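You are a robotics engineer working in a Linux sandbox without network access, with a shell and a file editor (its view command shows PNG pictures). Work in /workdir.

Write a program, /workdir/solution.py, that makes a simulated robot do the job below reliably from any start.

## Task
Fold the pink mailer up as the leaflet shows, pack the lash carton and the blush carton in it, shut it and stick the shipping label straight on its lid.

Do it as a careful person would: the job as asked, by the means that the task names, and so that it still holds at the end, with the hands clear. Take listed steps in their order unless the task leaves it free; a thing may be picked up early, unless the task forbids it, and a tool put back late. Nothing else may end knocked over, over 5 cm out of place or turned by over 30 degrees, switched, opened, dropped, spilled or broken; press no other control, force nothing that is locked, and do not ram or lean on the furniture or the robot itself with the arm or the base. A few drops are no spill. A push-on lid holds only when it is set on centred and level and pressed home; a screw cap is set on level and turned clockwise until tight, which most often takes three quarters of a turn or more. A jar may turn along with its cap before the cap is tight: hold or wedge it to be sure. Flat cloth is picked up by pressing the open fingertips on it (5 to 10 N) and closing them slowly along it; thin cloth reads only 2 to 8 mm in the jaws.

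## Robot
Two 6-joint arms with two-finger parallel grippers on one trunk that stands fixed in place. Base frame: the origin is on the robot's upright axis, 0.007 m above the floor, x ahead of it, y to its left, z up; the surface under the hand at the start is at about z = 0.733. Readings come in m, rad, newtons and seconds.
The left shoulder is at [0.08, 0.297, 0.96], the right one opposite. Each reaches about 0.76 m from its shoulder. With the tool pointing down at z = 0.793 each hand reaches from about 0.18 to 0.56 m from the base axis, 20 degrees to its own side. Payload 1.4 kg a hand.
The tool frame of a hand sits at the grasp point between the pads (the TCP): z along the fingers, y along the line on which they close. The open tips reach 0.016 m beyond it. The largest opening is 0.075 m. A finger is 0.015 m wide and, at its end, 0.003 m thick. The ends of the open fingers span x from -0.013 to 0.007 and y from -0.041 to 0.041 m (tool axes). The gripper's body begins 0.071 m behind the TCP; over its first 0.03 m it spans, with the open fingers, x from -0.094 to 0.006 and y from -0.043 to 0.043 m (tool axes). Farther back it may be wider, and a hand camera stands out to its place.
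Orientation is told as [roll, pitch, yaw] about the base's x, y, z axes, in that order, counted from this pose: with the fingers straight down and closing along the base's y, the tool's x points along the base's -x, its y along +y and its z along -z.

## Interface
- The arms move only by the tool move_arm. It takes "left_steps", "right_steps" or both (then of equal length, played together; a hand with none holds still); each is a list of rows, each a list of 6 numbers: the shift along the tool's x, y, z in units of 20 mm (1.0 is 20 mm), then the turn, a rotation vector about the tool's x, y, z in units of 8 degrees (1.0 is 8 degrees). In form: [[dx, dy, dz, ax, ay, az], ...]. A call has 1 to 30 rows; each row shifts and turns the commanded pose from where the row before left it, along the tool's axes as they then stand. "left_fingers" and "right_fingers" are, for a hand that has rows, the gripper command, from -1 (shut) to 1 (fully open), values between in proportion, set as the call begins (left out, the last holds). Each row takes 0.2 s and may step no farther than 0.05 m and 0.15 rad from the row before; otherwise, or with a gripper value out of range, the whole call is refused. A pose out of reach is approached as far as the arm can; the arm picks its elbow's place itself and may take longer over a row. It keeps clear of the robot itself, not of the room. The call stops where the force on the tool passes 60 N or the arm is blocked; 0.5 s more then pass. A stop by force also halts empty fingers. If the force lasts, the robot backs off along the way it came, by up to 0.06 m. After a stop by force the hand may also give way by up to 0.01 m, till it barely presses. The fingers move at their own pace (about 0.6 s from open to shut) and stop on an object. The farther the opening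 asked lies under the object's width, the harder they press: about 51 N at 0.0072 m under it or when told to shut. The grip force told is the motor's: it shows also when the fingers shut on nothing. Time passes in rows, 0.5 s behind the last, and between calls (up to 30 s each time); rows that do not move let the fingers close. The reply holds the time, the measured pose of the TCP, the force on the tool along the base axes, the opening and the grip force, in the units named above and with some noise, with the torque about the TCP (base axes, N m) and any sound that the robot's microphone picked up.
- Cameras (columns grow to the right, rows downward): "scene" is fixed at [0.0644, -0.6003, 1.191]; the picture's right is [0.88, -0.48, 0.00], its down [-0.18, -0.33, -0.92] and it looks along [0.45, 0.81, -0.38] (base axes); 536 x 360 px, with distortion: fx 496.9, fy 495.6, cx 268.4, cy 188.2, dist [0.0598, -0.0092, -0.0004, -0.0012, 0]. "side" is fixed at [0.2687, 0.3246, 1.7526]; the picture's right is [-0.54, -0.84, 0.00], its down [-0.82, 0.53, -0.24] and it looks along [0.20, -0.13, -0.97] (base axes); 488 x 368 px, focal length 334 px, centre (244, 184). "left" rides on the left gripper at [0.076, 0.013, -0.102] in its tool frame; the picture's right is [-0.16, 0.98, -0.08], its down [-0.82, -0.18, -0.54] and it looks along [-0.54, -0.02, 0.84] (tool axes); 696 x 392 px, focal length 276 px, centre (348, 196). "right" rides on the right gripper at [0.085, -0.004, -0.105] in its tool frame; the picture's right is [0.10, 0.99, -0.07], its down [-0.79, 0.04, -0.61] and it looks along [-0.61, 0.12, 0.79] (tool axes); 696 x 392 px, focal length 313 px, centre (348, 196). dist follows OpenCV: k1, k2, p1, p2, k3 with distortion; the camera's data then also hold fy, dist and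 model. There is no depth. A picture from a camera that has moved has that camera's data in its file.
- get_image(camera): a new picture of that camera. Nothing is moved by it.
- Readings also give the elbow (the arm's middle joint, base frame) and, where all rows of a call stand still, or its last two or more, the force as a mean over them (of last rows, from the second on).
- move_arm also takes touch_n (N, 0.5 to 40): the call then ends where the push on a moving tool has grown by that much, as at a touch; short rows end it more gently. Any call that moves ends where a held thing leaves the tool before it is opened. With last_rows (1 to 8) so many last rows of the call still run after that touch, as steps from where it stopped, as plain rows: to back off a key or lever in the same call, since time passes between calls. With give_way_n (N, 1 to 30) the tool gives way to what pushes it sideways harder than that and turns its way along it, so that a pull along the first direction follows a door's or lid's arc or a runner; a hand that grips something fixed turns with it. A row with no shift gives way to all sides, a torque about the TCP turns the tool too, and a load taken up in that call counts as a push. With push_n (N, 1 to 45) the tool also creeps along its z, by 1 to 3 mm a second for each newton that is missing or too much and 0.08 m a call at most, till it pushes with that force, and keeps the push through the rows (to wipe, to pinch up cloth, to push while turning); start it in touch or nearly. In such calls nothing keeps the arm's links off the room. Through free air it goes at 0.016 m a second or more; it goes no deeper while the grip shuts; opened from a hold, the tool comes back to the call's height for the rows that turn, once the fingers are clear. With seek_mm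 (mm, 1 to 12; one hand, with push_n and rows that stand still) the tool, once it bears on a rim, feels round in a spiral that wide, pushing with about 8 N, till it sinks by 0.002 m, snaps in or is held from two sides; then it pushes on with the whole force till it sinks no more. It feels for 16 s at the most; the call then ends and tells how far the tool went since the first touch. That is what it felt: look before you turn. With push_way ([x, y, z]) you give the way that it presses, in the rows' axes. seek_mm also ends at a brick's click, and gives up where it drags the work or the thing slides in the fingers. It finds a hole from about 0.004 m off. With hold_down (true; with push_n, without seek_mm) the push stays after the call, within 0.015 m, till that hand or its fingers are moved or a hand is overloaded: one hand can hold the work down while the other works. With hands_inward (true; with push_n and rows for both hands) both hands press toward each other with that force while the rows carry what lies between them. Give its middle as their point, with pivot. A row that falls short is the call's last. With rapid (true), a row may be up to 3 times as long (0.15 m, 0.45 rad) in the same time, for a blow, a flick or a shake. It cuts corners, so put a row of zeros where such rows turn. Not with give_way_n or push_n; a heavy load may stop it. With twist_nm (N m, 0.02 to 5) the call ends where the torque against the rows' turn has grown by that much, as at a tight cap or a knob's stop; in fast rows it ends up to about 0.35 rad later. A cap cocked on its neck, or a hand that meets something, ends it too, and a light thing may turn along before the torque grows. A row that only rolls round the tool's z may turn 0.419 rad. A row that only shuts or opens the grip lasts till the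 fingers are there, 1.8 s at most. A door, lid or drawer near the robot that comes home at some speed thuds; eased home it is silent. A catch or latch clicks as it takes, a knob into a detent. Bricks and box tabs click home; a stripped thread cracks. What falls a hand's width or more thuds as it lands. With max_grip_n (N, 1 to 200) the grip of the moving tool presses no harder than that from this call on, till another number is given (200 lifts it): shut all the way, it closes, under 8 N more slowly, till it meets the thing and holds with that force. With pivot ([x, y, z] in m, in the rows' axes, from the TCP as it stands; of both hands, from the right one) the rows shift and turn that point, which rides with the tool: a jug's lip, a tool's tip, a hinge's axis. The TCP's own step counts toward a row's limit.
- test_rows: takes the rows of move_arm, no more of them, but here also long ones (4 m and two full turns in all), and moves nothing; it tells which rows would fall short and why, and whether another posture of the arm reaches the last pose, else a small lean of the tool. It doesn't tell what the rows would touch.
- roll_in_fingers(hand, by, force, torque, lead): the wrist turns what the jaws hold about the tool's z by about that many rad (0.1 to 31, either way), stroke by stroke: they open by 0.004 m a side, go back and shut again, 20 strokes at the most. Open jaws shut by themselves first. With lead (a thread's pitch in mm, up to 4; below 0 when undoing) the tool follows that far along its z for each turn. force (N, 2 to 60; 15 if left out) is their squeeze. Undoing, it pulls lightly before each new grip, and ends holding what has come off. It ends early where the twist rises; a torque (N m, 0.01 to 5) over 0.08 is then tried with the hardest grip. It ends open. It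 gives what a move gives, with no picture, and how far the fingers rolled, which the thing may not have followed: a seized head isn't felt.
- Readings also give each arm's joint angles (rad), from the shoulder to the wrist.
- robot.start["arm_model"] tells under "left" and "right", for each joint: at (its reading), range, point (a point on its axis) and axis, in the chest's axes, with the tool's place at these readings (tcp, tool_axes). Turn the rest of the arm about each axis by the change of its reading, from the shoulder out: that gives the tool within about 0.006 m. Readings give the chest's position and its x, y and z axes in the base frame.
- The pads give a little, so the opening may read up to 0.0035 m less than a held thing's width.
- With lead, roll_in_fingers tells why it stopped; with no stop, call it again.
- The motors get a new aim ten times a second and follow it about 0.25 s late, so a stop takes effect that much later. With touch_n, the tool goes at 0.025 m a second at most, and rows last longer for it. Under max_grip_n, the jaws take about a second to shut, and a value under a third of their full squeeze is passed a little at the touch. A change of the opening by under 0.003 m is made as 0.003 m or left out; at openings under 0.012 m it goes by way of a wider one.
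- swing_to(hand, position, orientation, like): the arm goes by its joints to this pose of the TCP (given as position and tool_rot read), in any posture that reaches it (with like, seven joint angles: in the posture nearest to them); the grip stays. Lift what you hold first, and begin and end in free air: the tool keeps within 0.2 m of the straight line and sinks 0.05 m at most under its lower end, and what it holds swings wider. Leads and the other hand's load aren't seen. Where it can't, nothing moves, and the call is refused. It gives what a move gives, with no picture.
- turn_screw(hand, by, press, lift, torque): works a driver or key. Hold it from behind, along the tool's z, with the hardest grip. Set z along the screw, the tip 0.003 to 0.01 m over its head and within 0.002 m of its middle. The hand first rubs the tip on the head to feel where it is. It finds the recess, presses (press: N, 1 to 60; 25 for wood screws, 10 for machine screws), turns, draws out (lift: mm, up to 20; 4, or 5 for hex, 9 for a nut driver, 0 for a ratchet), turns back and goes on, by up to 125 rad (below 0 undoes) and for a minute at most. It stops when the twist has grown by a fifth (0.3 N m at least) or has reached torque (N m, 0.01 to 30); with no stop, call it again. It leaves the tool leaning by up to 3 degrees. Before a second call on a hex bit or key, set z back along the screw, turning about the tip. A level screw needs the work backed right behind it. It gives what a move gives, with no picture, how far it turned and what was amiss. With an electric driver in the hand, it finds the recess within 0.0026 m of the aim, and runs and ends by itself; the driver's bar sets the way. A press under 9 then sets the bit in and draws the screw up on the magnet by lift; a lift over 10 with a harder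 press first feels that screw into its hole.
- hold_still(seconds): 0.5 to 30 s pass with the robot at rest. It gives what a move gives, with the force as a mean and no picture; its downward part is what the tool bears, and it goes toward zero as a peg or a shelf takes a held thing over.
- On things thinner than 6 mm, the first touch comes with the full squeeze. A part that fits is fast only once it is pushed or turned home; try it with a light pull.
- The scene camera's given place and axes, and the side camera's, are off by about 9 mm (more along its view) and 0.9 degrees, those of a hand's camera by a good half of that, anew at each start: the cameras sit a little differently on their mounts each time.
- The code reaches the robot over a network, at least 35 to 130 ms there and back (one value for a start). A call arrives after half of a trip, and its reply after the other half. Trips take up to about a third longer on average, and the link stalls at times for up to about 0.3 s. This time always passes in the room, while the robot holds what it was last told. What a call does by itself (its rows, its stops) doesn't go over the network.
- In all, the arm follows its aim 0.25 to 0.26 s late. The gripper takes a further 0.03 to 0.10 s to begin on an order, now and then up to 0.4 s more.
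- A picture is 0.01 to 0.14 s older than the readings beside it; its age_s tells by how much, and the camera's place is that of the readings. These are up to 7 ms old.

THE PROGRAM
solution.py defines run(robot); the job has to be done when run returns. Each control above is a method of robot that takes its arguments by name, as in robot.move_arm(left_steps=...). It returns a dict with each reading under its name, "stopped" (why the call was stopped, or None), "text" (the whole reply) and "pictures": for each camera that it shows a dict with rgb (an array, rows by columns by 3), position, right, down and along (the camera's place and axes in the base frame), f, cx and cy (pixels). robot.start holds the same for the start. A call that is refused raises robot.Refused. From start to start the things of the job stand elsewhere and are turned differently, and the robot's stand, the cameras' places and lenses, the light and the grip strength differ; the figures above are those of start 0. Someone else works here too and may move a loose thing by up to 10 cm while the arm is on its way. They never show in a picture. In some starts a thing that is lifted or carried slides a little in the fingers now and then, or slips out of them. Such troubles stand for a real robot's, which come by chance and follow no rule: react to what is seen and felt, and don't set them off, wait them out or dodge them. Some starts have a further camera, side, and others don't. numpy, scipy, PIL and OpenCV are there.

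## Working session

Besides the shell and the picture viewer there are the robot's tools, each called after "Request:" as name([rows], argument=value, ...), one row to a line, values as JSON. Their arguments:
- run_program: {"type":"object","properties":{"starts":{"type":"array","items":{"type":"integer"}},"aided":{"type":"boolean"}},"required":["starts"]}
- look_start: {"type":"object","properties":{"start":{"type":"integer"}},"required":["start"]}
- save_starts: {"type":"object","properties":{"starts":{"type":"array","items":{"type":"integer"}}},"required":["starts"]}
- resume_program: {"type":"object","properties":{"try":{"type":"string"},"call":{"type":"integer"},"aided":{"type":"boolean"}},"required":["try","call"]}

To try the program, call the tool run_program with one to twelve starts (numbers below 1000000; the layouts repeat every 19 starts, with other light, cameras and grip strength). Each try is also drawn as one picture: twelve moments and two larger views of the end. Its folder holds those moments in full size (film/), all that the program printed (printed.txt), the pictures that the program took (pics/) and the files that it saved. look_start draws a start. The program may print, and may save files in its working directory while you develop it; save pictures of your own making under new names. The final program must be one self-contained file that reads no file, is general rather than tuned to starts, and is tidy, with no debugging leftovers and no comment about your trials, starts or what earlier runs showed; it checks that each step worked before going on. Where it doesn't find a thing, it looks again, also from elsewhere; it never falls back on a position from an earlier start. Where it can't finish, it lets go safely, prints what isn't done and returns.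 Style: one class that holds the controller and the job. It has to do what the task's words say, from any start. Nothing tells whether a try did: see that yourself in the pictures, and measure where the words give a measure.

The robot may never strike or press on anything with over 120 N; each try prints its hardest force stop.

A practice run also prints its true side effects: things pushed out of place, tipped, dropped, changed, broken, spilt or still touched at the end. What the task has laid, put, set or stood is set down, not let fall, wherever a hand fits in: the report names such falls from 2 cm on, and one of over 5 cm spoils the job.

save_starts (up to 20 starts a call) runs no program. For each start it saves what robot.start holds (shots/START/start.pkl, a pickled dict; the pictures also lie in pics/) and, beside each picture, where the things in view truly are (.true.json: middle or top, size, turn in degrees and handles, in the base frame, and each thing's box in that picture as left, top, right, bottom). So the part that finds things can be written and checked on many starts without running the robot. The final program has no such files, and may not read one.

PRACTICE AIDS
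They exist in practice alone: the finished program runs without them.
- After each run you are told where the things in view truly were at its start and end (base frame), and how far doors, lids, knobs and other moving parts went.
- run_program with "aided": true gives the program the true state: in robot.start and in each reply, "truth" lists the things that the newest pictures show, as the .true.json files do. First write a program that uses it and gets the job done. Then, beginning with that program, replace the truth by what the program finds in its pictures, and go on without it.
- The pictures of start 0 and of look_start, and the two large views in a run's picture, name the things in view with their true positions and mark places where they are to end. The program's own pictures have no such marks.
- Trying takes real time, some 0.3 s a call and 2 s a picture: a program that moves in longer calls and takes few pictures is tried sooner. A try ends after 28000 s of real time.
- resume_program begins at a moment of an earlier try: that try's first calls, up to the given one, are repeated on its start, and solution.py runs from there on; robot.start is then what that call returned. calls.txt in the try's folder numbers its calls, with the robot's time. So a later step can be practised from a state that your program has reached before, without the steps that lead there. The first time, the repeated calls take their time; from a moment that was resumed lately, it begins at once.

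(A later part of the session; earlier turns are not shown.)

```bash
cd /workdir && ls && wc -l src/* dev/*
```

```text
__pycache__
b.sh
build.sh
des.py
dev
dry.py
f.sh
feas.py
g.sh
geo.py
grid.py
kin_t.py
l.sh
last.sh
lib.py
m.sh
mont.py
opt.py
pics
rep.py
runs
shots
solution.py
src
st
start0
t1.py
t10.py
t11.py
t12.py
t13.py
t14.py
t15.py
t16.py
t17.py
t18.py
t19.py
t2.py
t20.py
t21.py
t22.py
t23.py
t24.py
t25.py
t26.py
t27.py
t28.py
t29.py
t3.py
t30.py
t31.py
t32.py
t33.py
t34.py
t35.py
t36.py
t4.py
t5.py
t6.py
t7.py
t8.py
t9.py
tab.py
v
   314 src/a_head.py
   142 src/b_core.py
   147 src/c_calib.py
    61 src/d_plan.py
   240 src/e_fold.py
    79 src/f_lid.py
    37 src/f_pack.py
    58 dev/base0.py
     8 dev/chain.py
    98 dev/devlib.py
    15 dev/e1.py
    48 dev/e10.py
    30 dev/e11.py
    19 dev/e12.py
     6 dev/e13.py
    12 dev/e14.py
    21 dev/e15.py
     9 dev/e16.py
    24 dev/e17.py
    20 dev/e18.py
    21 dev/e19.py
    20 dev/e2.py
     4 dev/e20.py
    10 dev/e21.py
    16 dev/e22.py
    37 dev/e3.py
    29 dev/e4.py
    27 dev/e5.py
    17 dev/e6.py
    23 dev/e7.py
    27 dev/e8.py
    19 dev/e9.py
   201 dev/e_fold_old.py
   208 dev/e_fold_v2.py
   227 dev/e_fold_v3.py
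    29 dev/kin.py
     1 dev/none.py
    57 dev/vis0.py
     9 dev/x.py
  2370 total
```

```bash
cd /workdir && cat src/a_head.py src/b_core.py
```

```text
"""Folds a roll-end mailer with two arms, packs two cartons in it, shuts it and labels it.

Lengths are in mm, forces in N and angles in rad unless a name or comment says degrees.
A pose is a 4x4 matrix. The mailer's frame lies on the table under the middle of its floor,
with x toward a side wall, y toward the lid and z up.
"""
import re

import cv2
import numpy as np
from scipy import ndimage
from scipy.optimize import least_squares
from scipy.spatial.transform import Rotation

DEG = np.pi / 180
SIDE = {"left": 1, "right": -1}
OTHER = {"left": "right", "right": "left"}

# The arm: each joint's axis, the link behind it, its range, its motor's stiffness in N mm / rad,
# and how far it gives, unseen by the motor, for each rad that the motor gives.
AXES = (2, 1, 1, 1, 0, 2)
LINKS = np.array([[20, 0, 0], [0, 0, 264], [245, 0, 60], [0, 0, -74], [0, 0, 0], [-44, 0, -166.3]])
LOW = np.array([-2.58, -1.536, -1.536, -3.107, -1.536, -2.059])
HIGH = np.array([2.58, 2.059, 1.483, -0.035, 1.536, 2.059])
STIFFNESS = np.array([80, 80, 80, 28, 11, 10.5]) * 1e3
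GIVE = np.array([0.24, 0.11, 0.04, 0.12, 0.08, 0.1])
DOWN = np.diag([-1.0, 1.0, -1.0])
TIP = np.array([0.0, 0.0, 16.0])
BASE = np.eye(4)
SLACK = np.zeros((2, 3))

# The arm's shape as rows of balls: the frame that carries a row, its first and last ball (x, y, z, radius), its count.
SHAPE = [(frame, np.linspace(first, last, count)) for frame, first, last, count in (
    (6, (0, 0, 10, 6), (-8, 0, -50, 16), 5), (6, (-12, 0, -4, 6), (-79, 0, -55, 10), 5),
    (6, (-85, -35, -67, 11), (-85, 35, -67, 11), 4), (6, (-5, -35, -67, 11), (-5, 35, -67, 11), 4),
    (6, (-45, -33, -67, 13), (-45, 33, -67, 13), 3), (6, (-44, 0, -100, 30), (-44, 0, -166, 33), 4),
    (6, (92, 0, -115, 20), (92, 0, -115, 20), 1), (6, (65, 0, -112, 8), (0, 0, -108, 8), 4),
    (3, (20, 0, -74, 34), (64, 0, -74, 36), 3), (3, (0, -20, 0, 33), (0, 20, 0, 33), 2),
    (2, (0, 0, 40, 45), (205, 0, 60, 35), 6))]

# Poses of the left hand for calibrating on the blank: x, y, height over the table, roll, pitch, yaw.
SURVEY = ((280, 170, 200, 0, 6, -20), (330, 200, 130, -30, 0, -10), (400, 230, 140, 0, -20, -80),
          (470, 230, 130, 15, 15, -105), (370, 230, 160, -5, 5, -65), (400, 150, 140, -20, -25, 10),
          (300, 160, 130, -10, 18, 25))
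ROUNDS = ((270, 400, 195, 0, 8, 20), (370, 480, 190, 0, -20, 50), (400, 380, 200, 0, -25, 0))

# The mailer's die cut.
CARD = 2.7
HALF_OUTLINE = np.array([
    (12, -119.5), (95, -119.5), (95, -117.5), (123, -115.5), (147, -101.5), (147, -62.5), (144, -58),
    (161.3, -58), (161.3, -53.6), (168, -53.6), (229, -51.3), (229, -40), (231.5, -38), (231.5, -20),
    (229, -18), (229, 18), (231.5, 20), (231.5, 38), (229, 40), (229, 51.3), (168, 53.6), (161.3, 53.6),
    (161.3, 58), (144, 58), (147, 62.5), (147, 101.5), (123, 115.5), (95, 117.5), (91, 119.4), (87.2, 122),
    (98, 124.5), (110, 131.5), (121, 142.5), (131, 155), (140.3, 170), (140.3, 205), (87.2, 222.5),
    (87.2, 229.2), (82, 229.2), (82, 266), (80.5, 273.7), (76.1, 280.1), (69.7, 284.5), (62, 286)])
OUTLINE = np.r_[HALF_OUTLINE, HALF_OUTLINE[::-1] * [-1, 1], [(-9, -113), (-4, -109), (4, -109), (9, -113)]]
HUB = np.array([0, 45, 0])

# Nooks of the outline that face each other: a fingertip's seat in the one and in the other (x, y, way out in degrees).
NOOKS = [((-114, 124, 166), (114, 124, 14))]
for far_nook in ((154, 65, 45), (114, 124, 14), (89, 230, 37)):
    NOOKS += [((-154, -65, -135), far_nook), ((154, -65, -45), (-far_nook[0], far_nook[1], 180 - far_nook[2]))]

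# Its panels: the one it hangs on, the way from there, how far out its crease lies, and its corners on the blank.
PANELS = {
    "floor": (None, (0, 0), 0, [(-98.2, -56.5), (98.2, -56.5), (98.2, 56.5), (-98.2, 56.5)]),
    "front": ("floor", (0, -1), 56.5, [(95, -56.5), (-95, -56.5), (-95, -119.4), (95, -119.4)]),
    "back": ("floor", (0, 1), 56.5, [(-95, 56.5), (95, 56.5), (95, 119.4), (-95, 119.4)]),
    "lid": ("back", (0, 1), 119.4, [(-87.2, 119.4), (87.2, 119.4), (87.2, 229.2), (-87.2, 229.2)]),
    "tuck": ("lid", (0, 1), 229.2, [(-82, 229.2), (82, 229.2), (82, 270), (76, 281), (66, 286),
                                    (-66, 286), (-76, 281), (-82, 270)]),
    **{f"{side} {name}": (parent.format(side), (-sign, 0), crease, [(-sign * x, y) for x, y in corners])
       for side, sign in SIDE.items() for name, parent, crease, corners in (
           ("front ear", "front", 95, [(95, -59.5), (95, -117.5), (123, -115.5), (147, -101.5), (147, -62.5)]),
           ("back ear", "back", 95, [(95, 59.5), (95, 117.5), (123, 115.5), (147, 101.5), (147, 62.5)]),
           ("outer", "floor", 98.2, [(98.2, -58), (98.2, 58), (161.3, 58), (161.3, -58)]),
           ("top", "{} outer", 161.3, [(161.3, -53.6), (161.3, 53.6), (168, 53.6), (168, -53.6)]),
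           ("inner", "{} top", 168, [(168, -53.6), (168, 53.6), (229, 51.3), (229, -51.3)]),
           ("wing", "lid", 87.2, [(87.2, 222.5), (87.2, 122), (98, 124.5), (110, 131.5), (121, 142.5),
                                  (131, 155), (140.3, 170), (140.3, 205)]))}}


def turn(axis, angle):
    """Rotation matrix about the x, y or z axis (0, 1, 2)."""
    c, s = np.cos(angle), np.sin(angle)
    i, j = (axis + 1) % 3, (axis + 2) % 3
    rot = np.eye(3)
    rot[i, i], rot[i, j], rot[j, i], rot[j, j] = c, -s, s, c
    return rot


def from_rotvec(vec):
    return cv2.Rodrigues(np.array(vec, float))[0]


def to_rotvec(rot):
    return Rotation.from_matrix(rot).as_rotvec()


def pose(place=(0, 0, 0), rot=None):
    out = np.eye(4)
    out[:3, 3] = place
    if rot is not None:
        out[:3, :3] = rot
    return out


def nudge(six):
    """The small pose given by a shift and a rotation vector."""
    return pose(six[:3], from_rotvec(six[3:]))


def level_pose(x, y, z, yaw):
    return pose((x, y, z), turn(2, yaw))


def yaw_of(frame):
    return np.arctan2(frame[1, 0], frame[0, 0])


def invert(frame):
    return pose(-frame[:3, :3].T @ frame[:3, 3], frame[:3, :3].T)


def carry(frame, points):
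    return np.asarray(points, float) @ frame[:3, :3].T + frame[:3, 3]


def between(a, b, share):
    spin = to_rotvec(a[:3, :3].T @ b[:3, :3])
    return pose(a[:3, 3] + share * (b[:3, 3] - a[:3, 3]), a[:3, :3] @ from_rotvec(share * spin))


def unit(vec):
    vec = np.asarray(vec, float)
    return vec / (np.linalg.norm(vec, axis=-1, keepdims=True) + 1e-12)


def wrap(angle, period=2 * np.pi):
    return (angle + period / 2) % period - period / 2


def hand_rot(roll, pitch, yaw):
    """A hand's orientation from angles in degrees, counted from fingers down and closing along y."""
    return turn(2, yaw * DEG) @ turn(1, pitch * DEG) @ turn(0, roll * DEG) @ DOWN


def slant(lean, heading):
    """The direction that leans from straight down toward a heading, both in degrees."""
    return turn(2, heading * DEG) @ [np.sin(lean * DEG), 0, -np.cos(lean * DEG)]


def aimed(along, camera):
    """A hand's orientation from the way its fingers point and the side on which its camera stands."""
    along = unit(along)
    closing = unit(np.cross(along, camera))
    return np.array([np.cross(closing, along), closing, along]).T


def spot(frame, place, rot, push=(0, 0, 0), at=None):
    """A point of a path, given in a frame: the fingertips' pose, and their force and torque for a push at a point."""
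    torque = np.zeros(3) if at is None else np.cross(np.subtract(at, place), push)
    return frame @ pose(place, rot), np.array([push, torque]) @ frame[:3, :3].T


def folded(angles):
    """For each panel, the pose that takes it from the flat blank to where the creases' angles (degrees) put it."""
    frames = {"floor": BASE}
    for name, (parent, way, crease, _) in PANELS.items():
        if parent:
            rot = from_rotvec(np.array([way[1], -way[0], 0]) * angles.get(name, 0) * DEG)
            hinge = np.array([way[0] * crease, way[1] * crease, CARD / 2])
            frames[name] = frames[parent] @ pose(hinge - rot @ hinge, rot)
    return frames


def arm_frames(hand, joints):
    """The frames at the six joints, each turned by its joint, and then the tool's."""
    place, rot, frames = np.array([60.0, 300 * SIDE[hand], 960]), np.eye(3), []
    for axis, angle, link in zip(AXES, joints, LINKS):
        rot = rot @ turn(axis, angle)
        frames.append(pose(place, rot))
        place = place + rot @ link
    return frames + [pose(place, rot @ DOWN)]


def arm_joints(hand, tool):
    """The joint angles for a tool pose, and how far they are from their limits (below 0: out of reach)."""
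    rot = tool[:3, :3] @ DOWN
    wrist = tool[:3, 3] - rot @ LINKS[5] - [60, 300 * SIDE[hand], 960]
    yaw = np.arctan2(wrist[1], wrist[0])
    rest = turn(2, -yaw) @ rot
    pitch = np.arctan2(rest[0, 2], rest[2, 2])
    out, up = np.hypot(wrist[0], wrist[1]) - 20 + 74 * np.sin(pitch), wrist[2] + 74 * np.cos(pitch)
    span, upper, fore = np.hypot(out, up), 264, np.hypot(245, 60)
    shoulder = np.arctan2(out, up) - np.arccos(np.clip((upper**2 + span**2 - fore**2) / (2 * upper * span), -1, 1))
    elbow = np.arccos(np.clip((span**2 - upper**2 - fore**2) / (2 * upper * fore), -1, 1)) - np.arctan2(245, 60)
    joints = np.array([yaw, shoulder, elbow, pitch - shoulder - elbow,
                       -np.arcsin(np.clip(rest[1, 2], -1, 1)), np.arctan2(rest[1, 0], rest[1, 1])])
    return joints, min((joints - LOW).min(), (HIGH - joints).min(), (upper + fore - span) / 100)


def within_reach(hand, tip, joints):
    """The fingertip pose nearest to tip that the arm can take from these joint angles; it gives up orientation first."""
    if arm_joints(hand, tip @ pose(-TIP))[1] >= 0.07:
        return tip

    def misfit(x):
        gap = invert(tip) @ arm_frames(hand, x)[6] @ pose(TIP)
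        return np.r_[gap[:3, 3], 30 * to_rotvec(gap[:3, :3])]

    low, high = np.r_[LOW[:2] + 0.07, -1.0, LOW[3:] + 0.07], HIGH - 0.07
    fit = least_squares(misfit, np.clip(joints, low + 0.01, high - 0.01), bounds=(low, high), max_nfev=20, ftol=1e-3)
    return arm_frames(hand, fit.x)[6] @ pose(TIP)


def arm_balls(frames):
    """Balls (x, y, z, radius) that fill the hand and the forearm."""
    return np.concatenate([np.c_[carry(frames[index], row[:, :3]), row[:, 3]] for index, row in SHAPE])


def ball_gap(some, others):
    return (np.linalg.norm(some[:, None, :3] - others[:, :3], axis=2) - some[:, None, 3] - others[:, 3]).min()


def block_gap(balls, frame, half):
    """How far the nearest of the balls is from a block, given by its middle's frame and half its size."""
    beyond = np.abs(carry(invert(frame), balls[:, :3])) - half
    return (np.linalg.norm(np.maximum(beyond, 0), axis=1) + np.minimum(beyond.max(1), 0) - balls[:, 3]).min()


def body_gap(frames):
    """How far the hand is from where the robot's own guard stops it in front of the shoulders."""
    guard = np.c_[carry(frames[6], [(-32, 0, -67), (82, 0, -120), (-44, 0, -185)]), [93, 45, 45]]
    upper_arm = np.c_[np.linspace(frames[0][:3, 3] - [0, 0, 60], frames[2][:3, 3], 8), np.full(8, 30)]
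    return min(block_gap(guard, pose((0, 0, 829)), (138, 440, 21)), ball_gap(guard[:2], upper_arm))


def joint_torques(frames, point, force, torque=None):
    """The torque about each joint of a force and a torque that act at a point of the hand."""
    places = np.array([f[:3, 3] for f in frames[:6]])
    axes = np.array([f[:3, axis] for f, axis in zip(frames, AXES)])
    return np.cross(axes, point - places) @ force + (0 if torque is None else axes @ torque)


def true_tool(hand, joints, errors):
    """The tool's pose, given the joints' zero errors (6), the give of elbow and wrist (3) and a shift (3)."""
    frames = arm_frames(hand, joints)
    sag = joint_torques(frames, carry(frames[6], (-44, 0, -105)), np.array([0, 0, -0.011]))
    tool = arm_frames(hand, joints + errors[:6] + np.r_[0, 0, errors[6:9] * (sag[2:5] - [2.5, 0, 0]), 0])[6]
    tool[:3, 3] += errors[9:12]
    return tool


def camera_pose(picture):
    u, _, v = np.linalg.svd(np.array([picture["right"], picture["down"], picture["along"]]).T)
    return pose(1000 * np.asarray(picture["position"]), u @ v)


def project(view, points, eye=None):
    """Pixels (column, row) and depths of points in a view."""
    local = carry(invert(view["eye"] if eye is None else eye), points)
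    depth = np.maximum(local[..., 2], 1)
    u, v = local[..., 0] / depth, local[..., 1] / depth
    if view.get("dist") is not None:
        k1, k2, p1, p2, k3 = view["dist"]
        r = np.minimum(u * u + v * v, 1)
        gain = 1 + r * (k1 + r * (k2 + r * k3))
        u, v = u * gain + 2 * p1 * u * v + p2 * (r + 2 * u * u), v * gain + p1 * (r + 2 * v * v) + 2 * p2 * u * v
    pixels = np.stack([view["f"] * u + view["cx"] - 0.5, view.get("fy", view["f"]) * v + view["cy"] - 0.5], -1)
    return pixels, local[..., 2]


def in_view(view, pixels, depth, border=3):
    rows, cols = view["rgb"].shape[:2]
    return (depth > 15) & (pixels >= border).all(-1) & (pixels < [cols - 1 - border, rows - 1 - border]).all(-1)


def sample(image, pixels):
    """Interpolated values of an image at a 2-d array of pixels."""
    pixels = np.clip(pixels, -1e4, 1e4).astype(np.float32)
    return cv2.remap(image, pixels[..., 0], pixels[..., 1], cv2.INTER_LINEAR, borderMode=cv2.BORDER_REPLICATE)


def along_edges(corners, step, shortest=8):
    """Points spread along a closed polygon's longer edges, and the edges' directions there."""
    points, ways = [], []
    for a, b in zip(corners, np.roll(corners, -1, 0)):
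        length = np.linalg.norm(b - a)
        if length >= shortest:
            count = max(1, int(length / step))
            points += [a + (b - a) * (i + 0.5) / count for i in range(count)]
            ways += [(b - a) / length] * count
    return np.array(points), np.array(ways)


def log_pink(rgb):
    """How pink each pixel is; neither brightness nor a colour cast changes the differences."""
    return np.log(cv2.GaussianBlur(rgb.astype(np.float32), (0, 0), 0.7) + 12) @ np.float32([1, -2, 1])


def strongest_step(image, usable, pixels, normals, reach):
    """Where the image falls most steeply along each normal: offsets in pixels and heights of the steps."""
    offsets = np.arange(-reach - 3, reach + 3.01, 0.5)
    lines = pixels[:, None] + offsets[None, :, None] * normals[:, None]
    values, good = sample(image, lines), sample(usable.astype(np.float32), lines) > 0.5
    fall = 0.65 * (values[:, 4:-8] - values[:, 8:-4] + values[:, 5:-7] - values[:, 7:-5])
    index = np.arange(len(fall))
    best = (fall * (good[:, 12:] & good[:, :-12])).argmax(1).clip(1, fall.shape[1] - 2)
    before, peak, after = (fall[index, best + i] for i in (-1, 0, 1))
    fine = ((before - after) / (before + after - 2 * peak - 1e-9) / 4).clip(-0.5, 0.5)
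    return offsets[6:-6][best] + fine, peak * (good[index, best] & good[index, best + 12])


class MailerJob:
    """The controller of both arms and the job that they do."""

    def __init__(self, robot):
        self.robot = robot
        self.reading = robot.start
        self.aim = {hand: self.read_tool(hand) for hand in SIDE}
        self.errors = {hand: np.zeros(12) for hand in SIDE}
        self.trim = {hand: np.zeros(6) for hand in SIDE}
        self.goal = {hand: (self.aim[hand] @ pose(TIP), SLACK) for hand in SIDE}
        self.load = {hand: SLACK for hand in SIDE}
        pictures = robot.start["pictures"]
        self.mount = {hand: invert(self.aim[hand]) @ camera_pose(pictures[hand]) for hand in SIDE}
        self.fixed_eye = {name: camera_pose(pictures[name]) for name in pictures if name not in SIDE}
        self.table = 740.0
        self.box = None
        self.heard = []

    # ---------------------------------------------------------------- readings

    def read_tool(self, hand):
        rot = Rotation.from_euler("xyz", self.reading[hand + "_tool_rot"]).as_matrix() @ DOWN
        return pose(1000 * np.asarray(self.reading[hand + "_position"]), rot)

    def read_joints(self, hand):
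        return arm_joints(hand, self.read_tool(hand))[0]

    def tool(self, hand):
        joints = self.read_joints(hand)
        if self.goal[hand][1].any():
            joints -= GIVE * (arm_joints(hand, self.aim[hand])[0] - self.trim[hand] - joints)
        return true_tool(hand, joints, self.errors[hand])

    def tip(self, hand):
        """The pose of the point midway between the fingertips."""
        return self.tool(hand) @ pose(TIP)

    def opening(self, hand):
        return 1000 * self.reading[hand + "_gripper_width"]

    def force(self, hand):
        return np.asarray(self.reading[hand + "_wrist_force"], float)

    def look(self, camera):
        view = dict(self.robot.get_image(camera=camera)["pictures"][camera], name=camera)
        if camera in SIDE:
            view.update(joints=self.read_joints(camera), eye=self.tool(camera) @ self.mount[camera])
        else:
            view.update(eye=self.fixed_eye[camera])
        return view

    # ---------------------------------------------------------------- motion

    def motor_joints(self, hand, tip):
        """The joint readings at which the fingertips truly have this pose."""
        wanted = tip @ pose(-TIP)
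        target = arm_joints(hand, wanted)[0]
        joints = target
        for _ in range(2):
            joints = joints + target - arm_joints(hand, true_tool(hand, joints, self.errors[hand]))[0]
        return joints

    def command(self, hand, tip, push):
        """The tool pose to ask for, so that the soft arm has its fingertips at tip while they push with push."""
        possible = within_reach(hand, tip, self.read_joints(hand))
        gap = invert(tip) @ possible
        if np.linalg.norm(gap[:3, 3]) > 10 or np.linalg.norm(to_rotvec(gap[:3, :3])) > 0.5:
            raise RuntimeError(f"the {hand} hand can't reach {tip[:3, 3].round()}")
        bent(self, hand, gap)
        joints = self.motor_joints(hand, possible)
        joints += self.trim[hand] + joint_torques(arm_frames(hand, joints), tip[:3, 3], *push) * (1 + GIVE) / STIFFNESS
        return arm_frames(hand, np.clip(joints, LOW + 0.04, HIGH - 0.04))[6]

    def move(self, fingers=None, speed=150, squeeze=None, **paths):
        """Takes the hands together through lists of (fingertip pose, push), at most at speed in mm/s.

        A hand that has no list and holds the mailer down pushes back against the other.
        """
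        self.load.update({hand: path[-1][1] for hand, path in paths.items()})
        for hand in set(SIDE) - set(paths):
            if self.load[hand][0, 2] < -12:
                paths[hand] = [(self.goal[hand][0], self.load[hand] - push * [[0.8, 0.8, 0], [0, 0, 0]])
                               for _, push in paths[OTHER[hand]]]
        stops = {hand: [] for hand in paths}
        for index in range(max(map(len, paths.values()))):
            goals = {hand: path[min(index, len(path) - 1)] for hand, path in paths.items()}
            count = 1
            for hand, (tip, push) in goals.items():
                step = invert(self.goal[hand][0]) @ tip
                count = max(count, np.linalg.norm(step[:3, 3]) / (0.2 * speed),
                            np.linalg.norm(to_rotvec(step[:3, :3])) / 0.125,
                            np.linalg.norm(push[0] - self.goal[hand][1][0]) / 6)
            count = int(np.ceil(count))
            for hand, (tip, push) in goals.items():
                start, load = self.goal[hand]
                stops[hand] += [self.command(hand, between(start, tip, i / count), load + (push - load) * i / count)
                                for i in range(1, count + 1)]
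                self.goal[hand] = (tip, push)
        options = {hand + "_fingers": width / 37.5 - 1 for hand, width in (fingers or {}).items()}
        self.send(stops, options if squeeze is None else dict(options, max_grip_n=squeeze))

    def send(self, stops, options):
        """Turns commanded tool poses into rows and plays them; a call that ends as the jaws' load gives way goes on."""
        rows, served = {hand: [] for hand in stops}, []
        for index, aims in enumerate(zip(*stops.values())):
            steps = [invert(self.aim[hand]) @ aim for hand, aim in zip(stops, aims)]
            count = int(max(max(np.linalg.norm(s[:3, 3]) / 48, np.linalg.norm(to_rotvec(s[:3, :3])) / 0.147)
                            for s in steps)) + 1
            served += [index] * count
            for hand, aim, step in zip(stops, aims, steps):
                spin = to_rotvec(step[:3, :3]) / count
                rows[hand] += [np.r_[from_rotvec(-i * spin) @ step[:3, 3] / count / 20, spin / (8 * DEG)].tolist()
                               for i in range(count)]
                self.aim[hand] = aim
        for first in range(0, len(served), 30):
            self.note(self.robot.move_arm(**{h + "_steps": r[first:first + 30] for h, r in rows.items()}, **options))
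            why = self.reading["stopped"] or ("out of reach" if "out of reach" in self.reading["text"] else None)
            if why:
                self.aim.update({hand: self.read_tool(hand) for hand in stops})
                slip = re.search(r"row (\d+).*left the tool", why)
                if slip:
                    index = served[first + int(slip[1]) - 1]
                    return self.send({hand: aims[index:] for hand, aims in stops.items()}, options)
                for hand in stops:
                    self.goal[hand], self.trim[hand], self.load[hand] = (self.tip(hand), SLACK), np.zeros(6), SLACK
                raise RuntimeError(f"a move fell short ({why})")

    def note(self, reply):
        self.reading = reply
        self.heard += [line for line in reply["text"].splitlines() if "click" in line or "thud" in line]

    def settle(self, *hands, within=1.0):
        """In free air, corrects the commands for what friction and weight keep the hands from their goals."""
        for _ in range(3):
            off = [h for h in hands if np.linalg.norm(self.tip(h)[:3, 3] - self.goal[h][0][:3, 3]) > within]
            if not off:
                break
            for hand in off:
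                miss = self.motor_joints(hand, self.goal[hand][0]) - self.read_joints(hand)
                self.trim[hand] = np.clip(self.trim[hand] + 0.8 * miss, -0.04, 0.04)
            self.move(**{hand: [self.goal[hand]] for hand in off})
```

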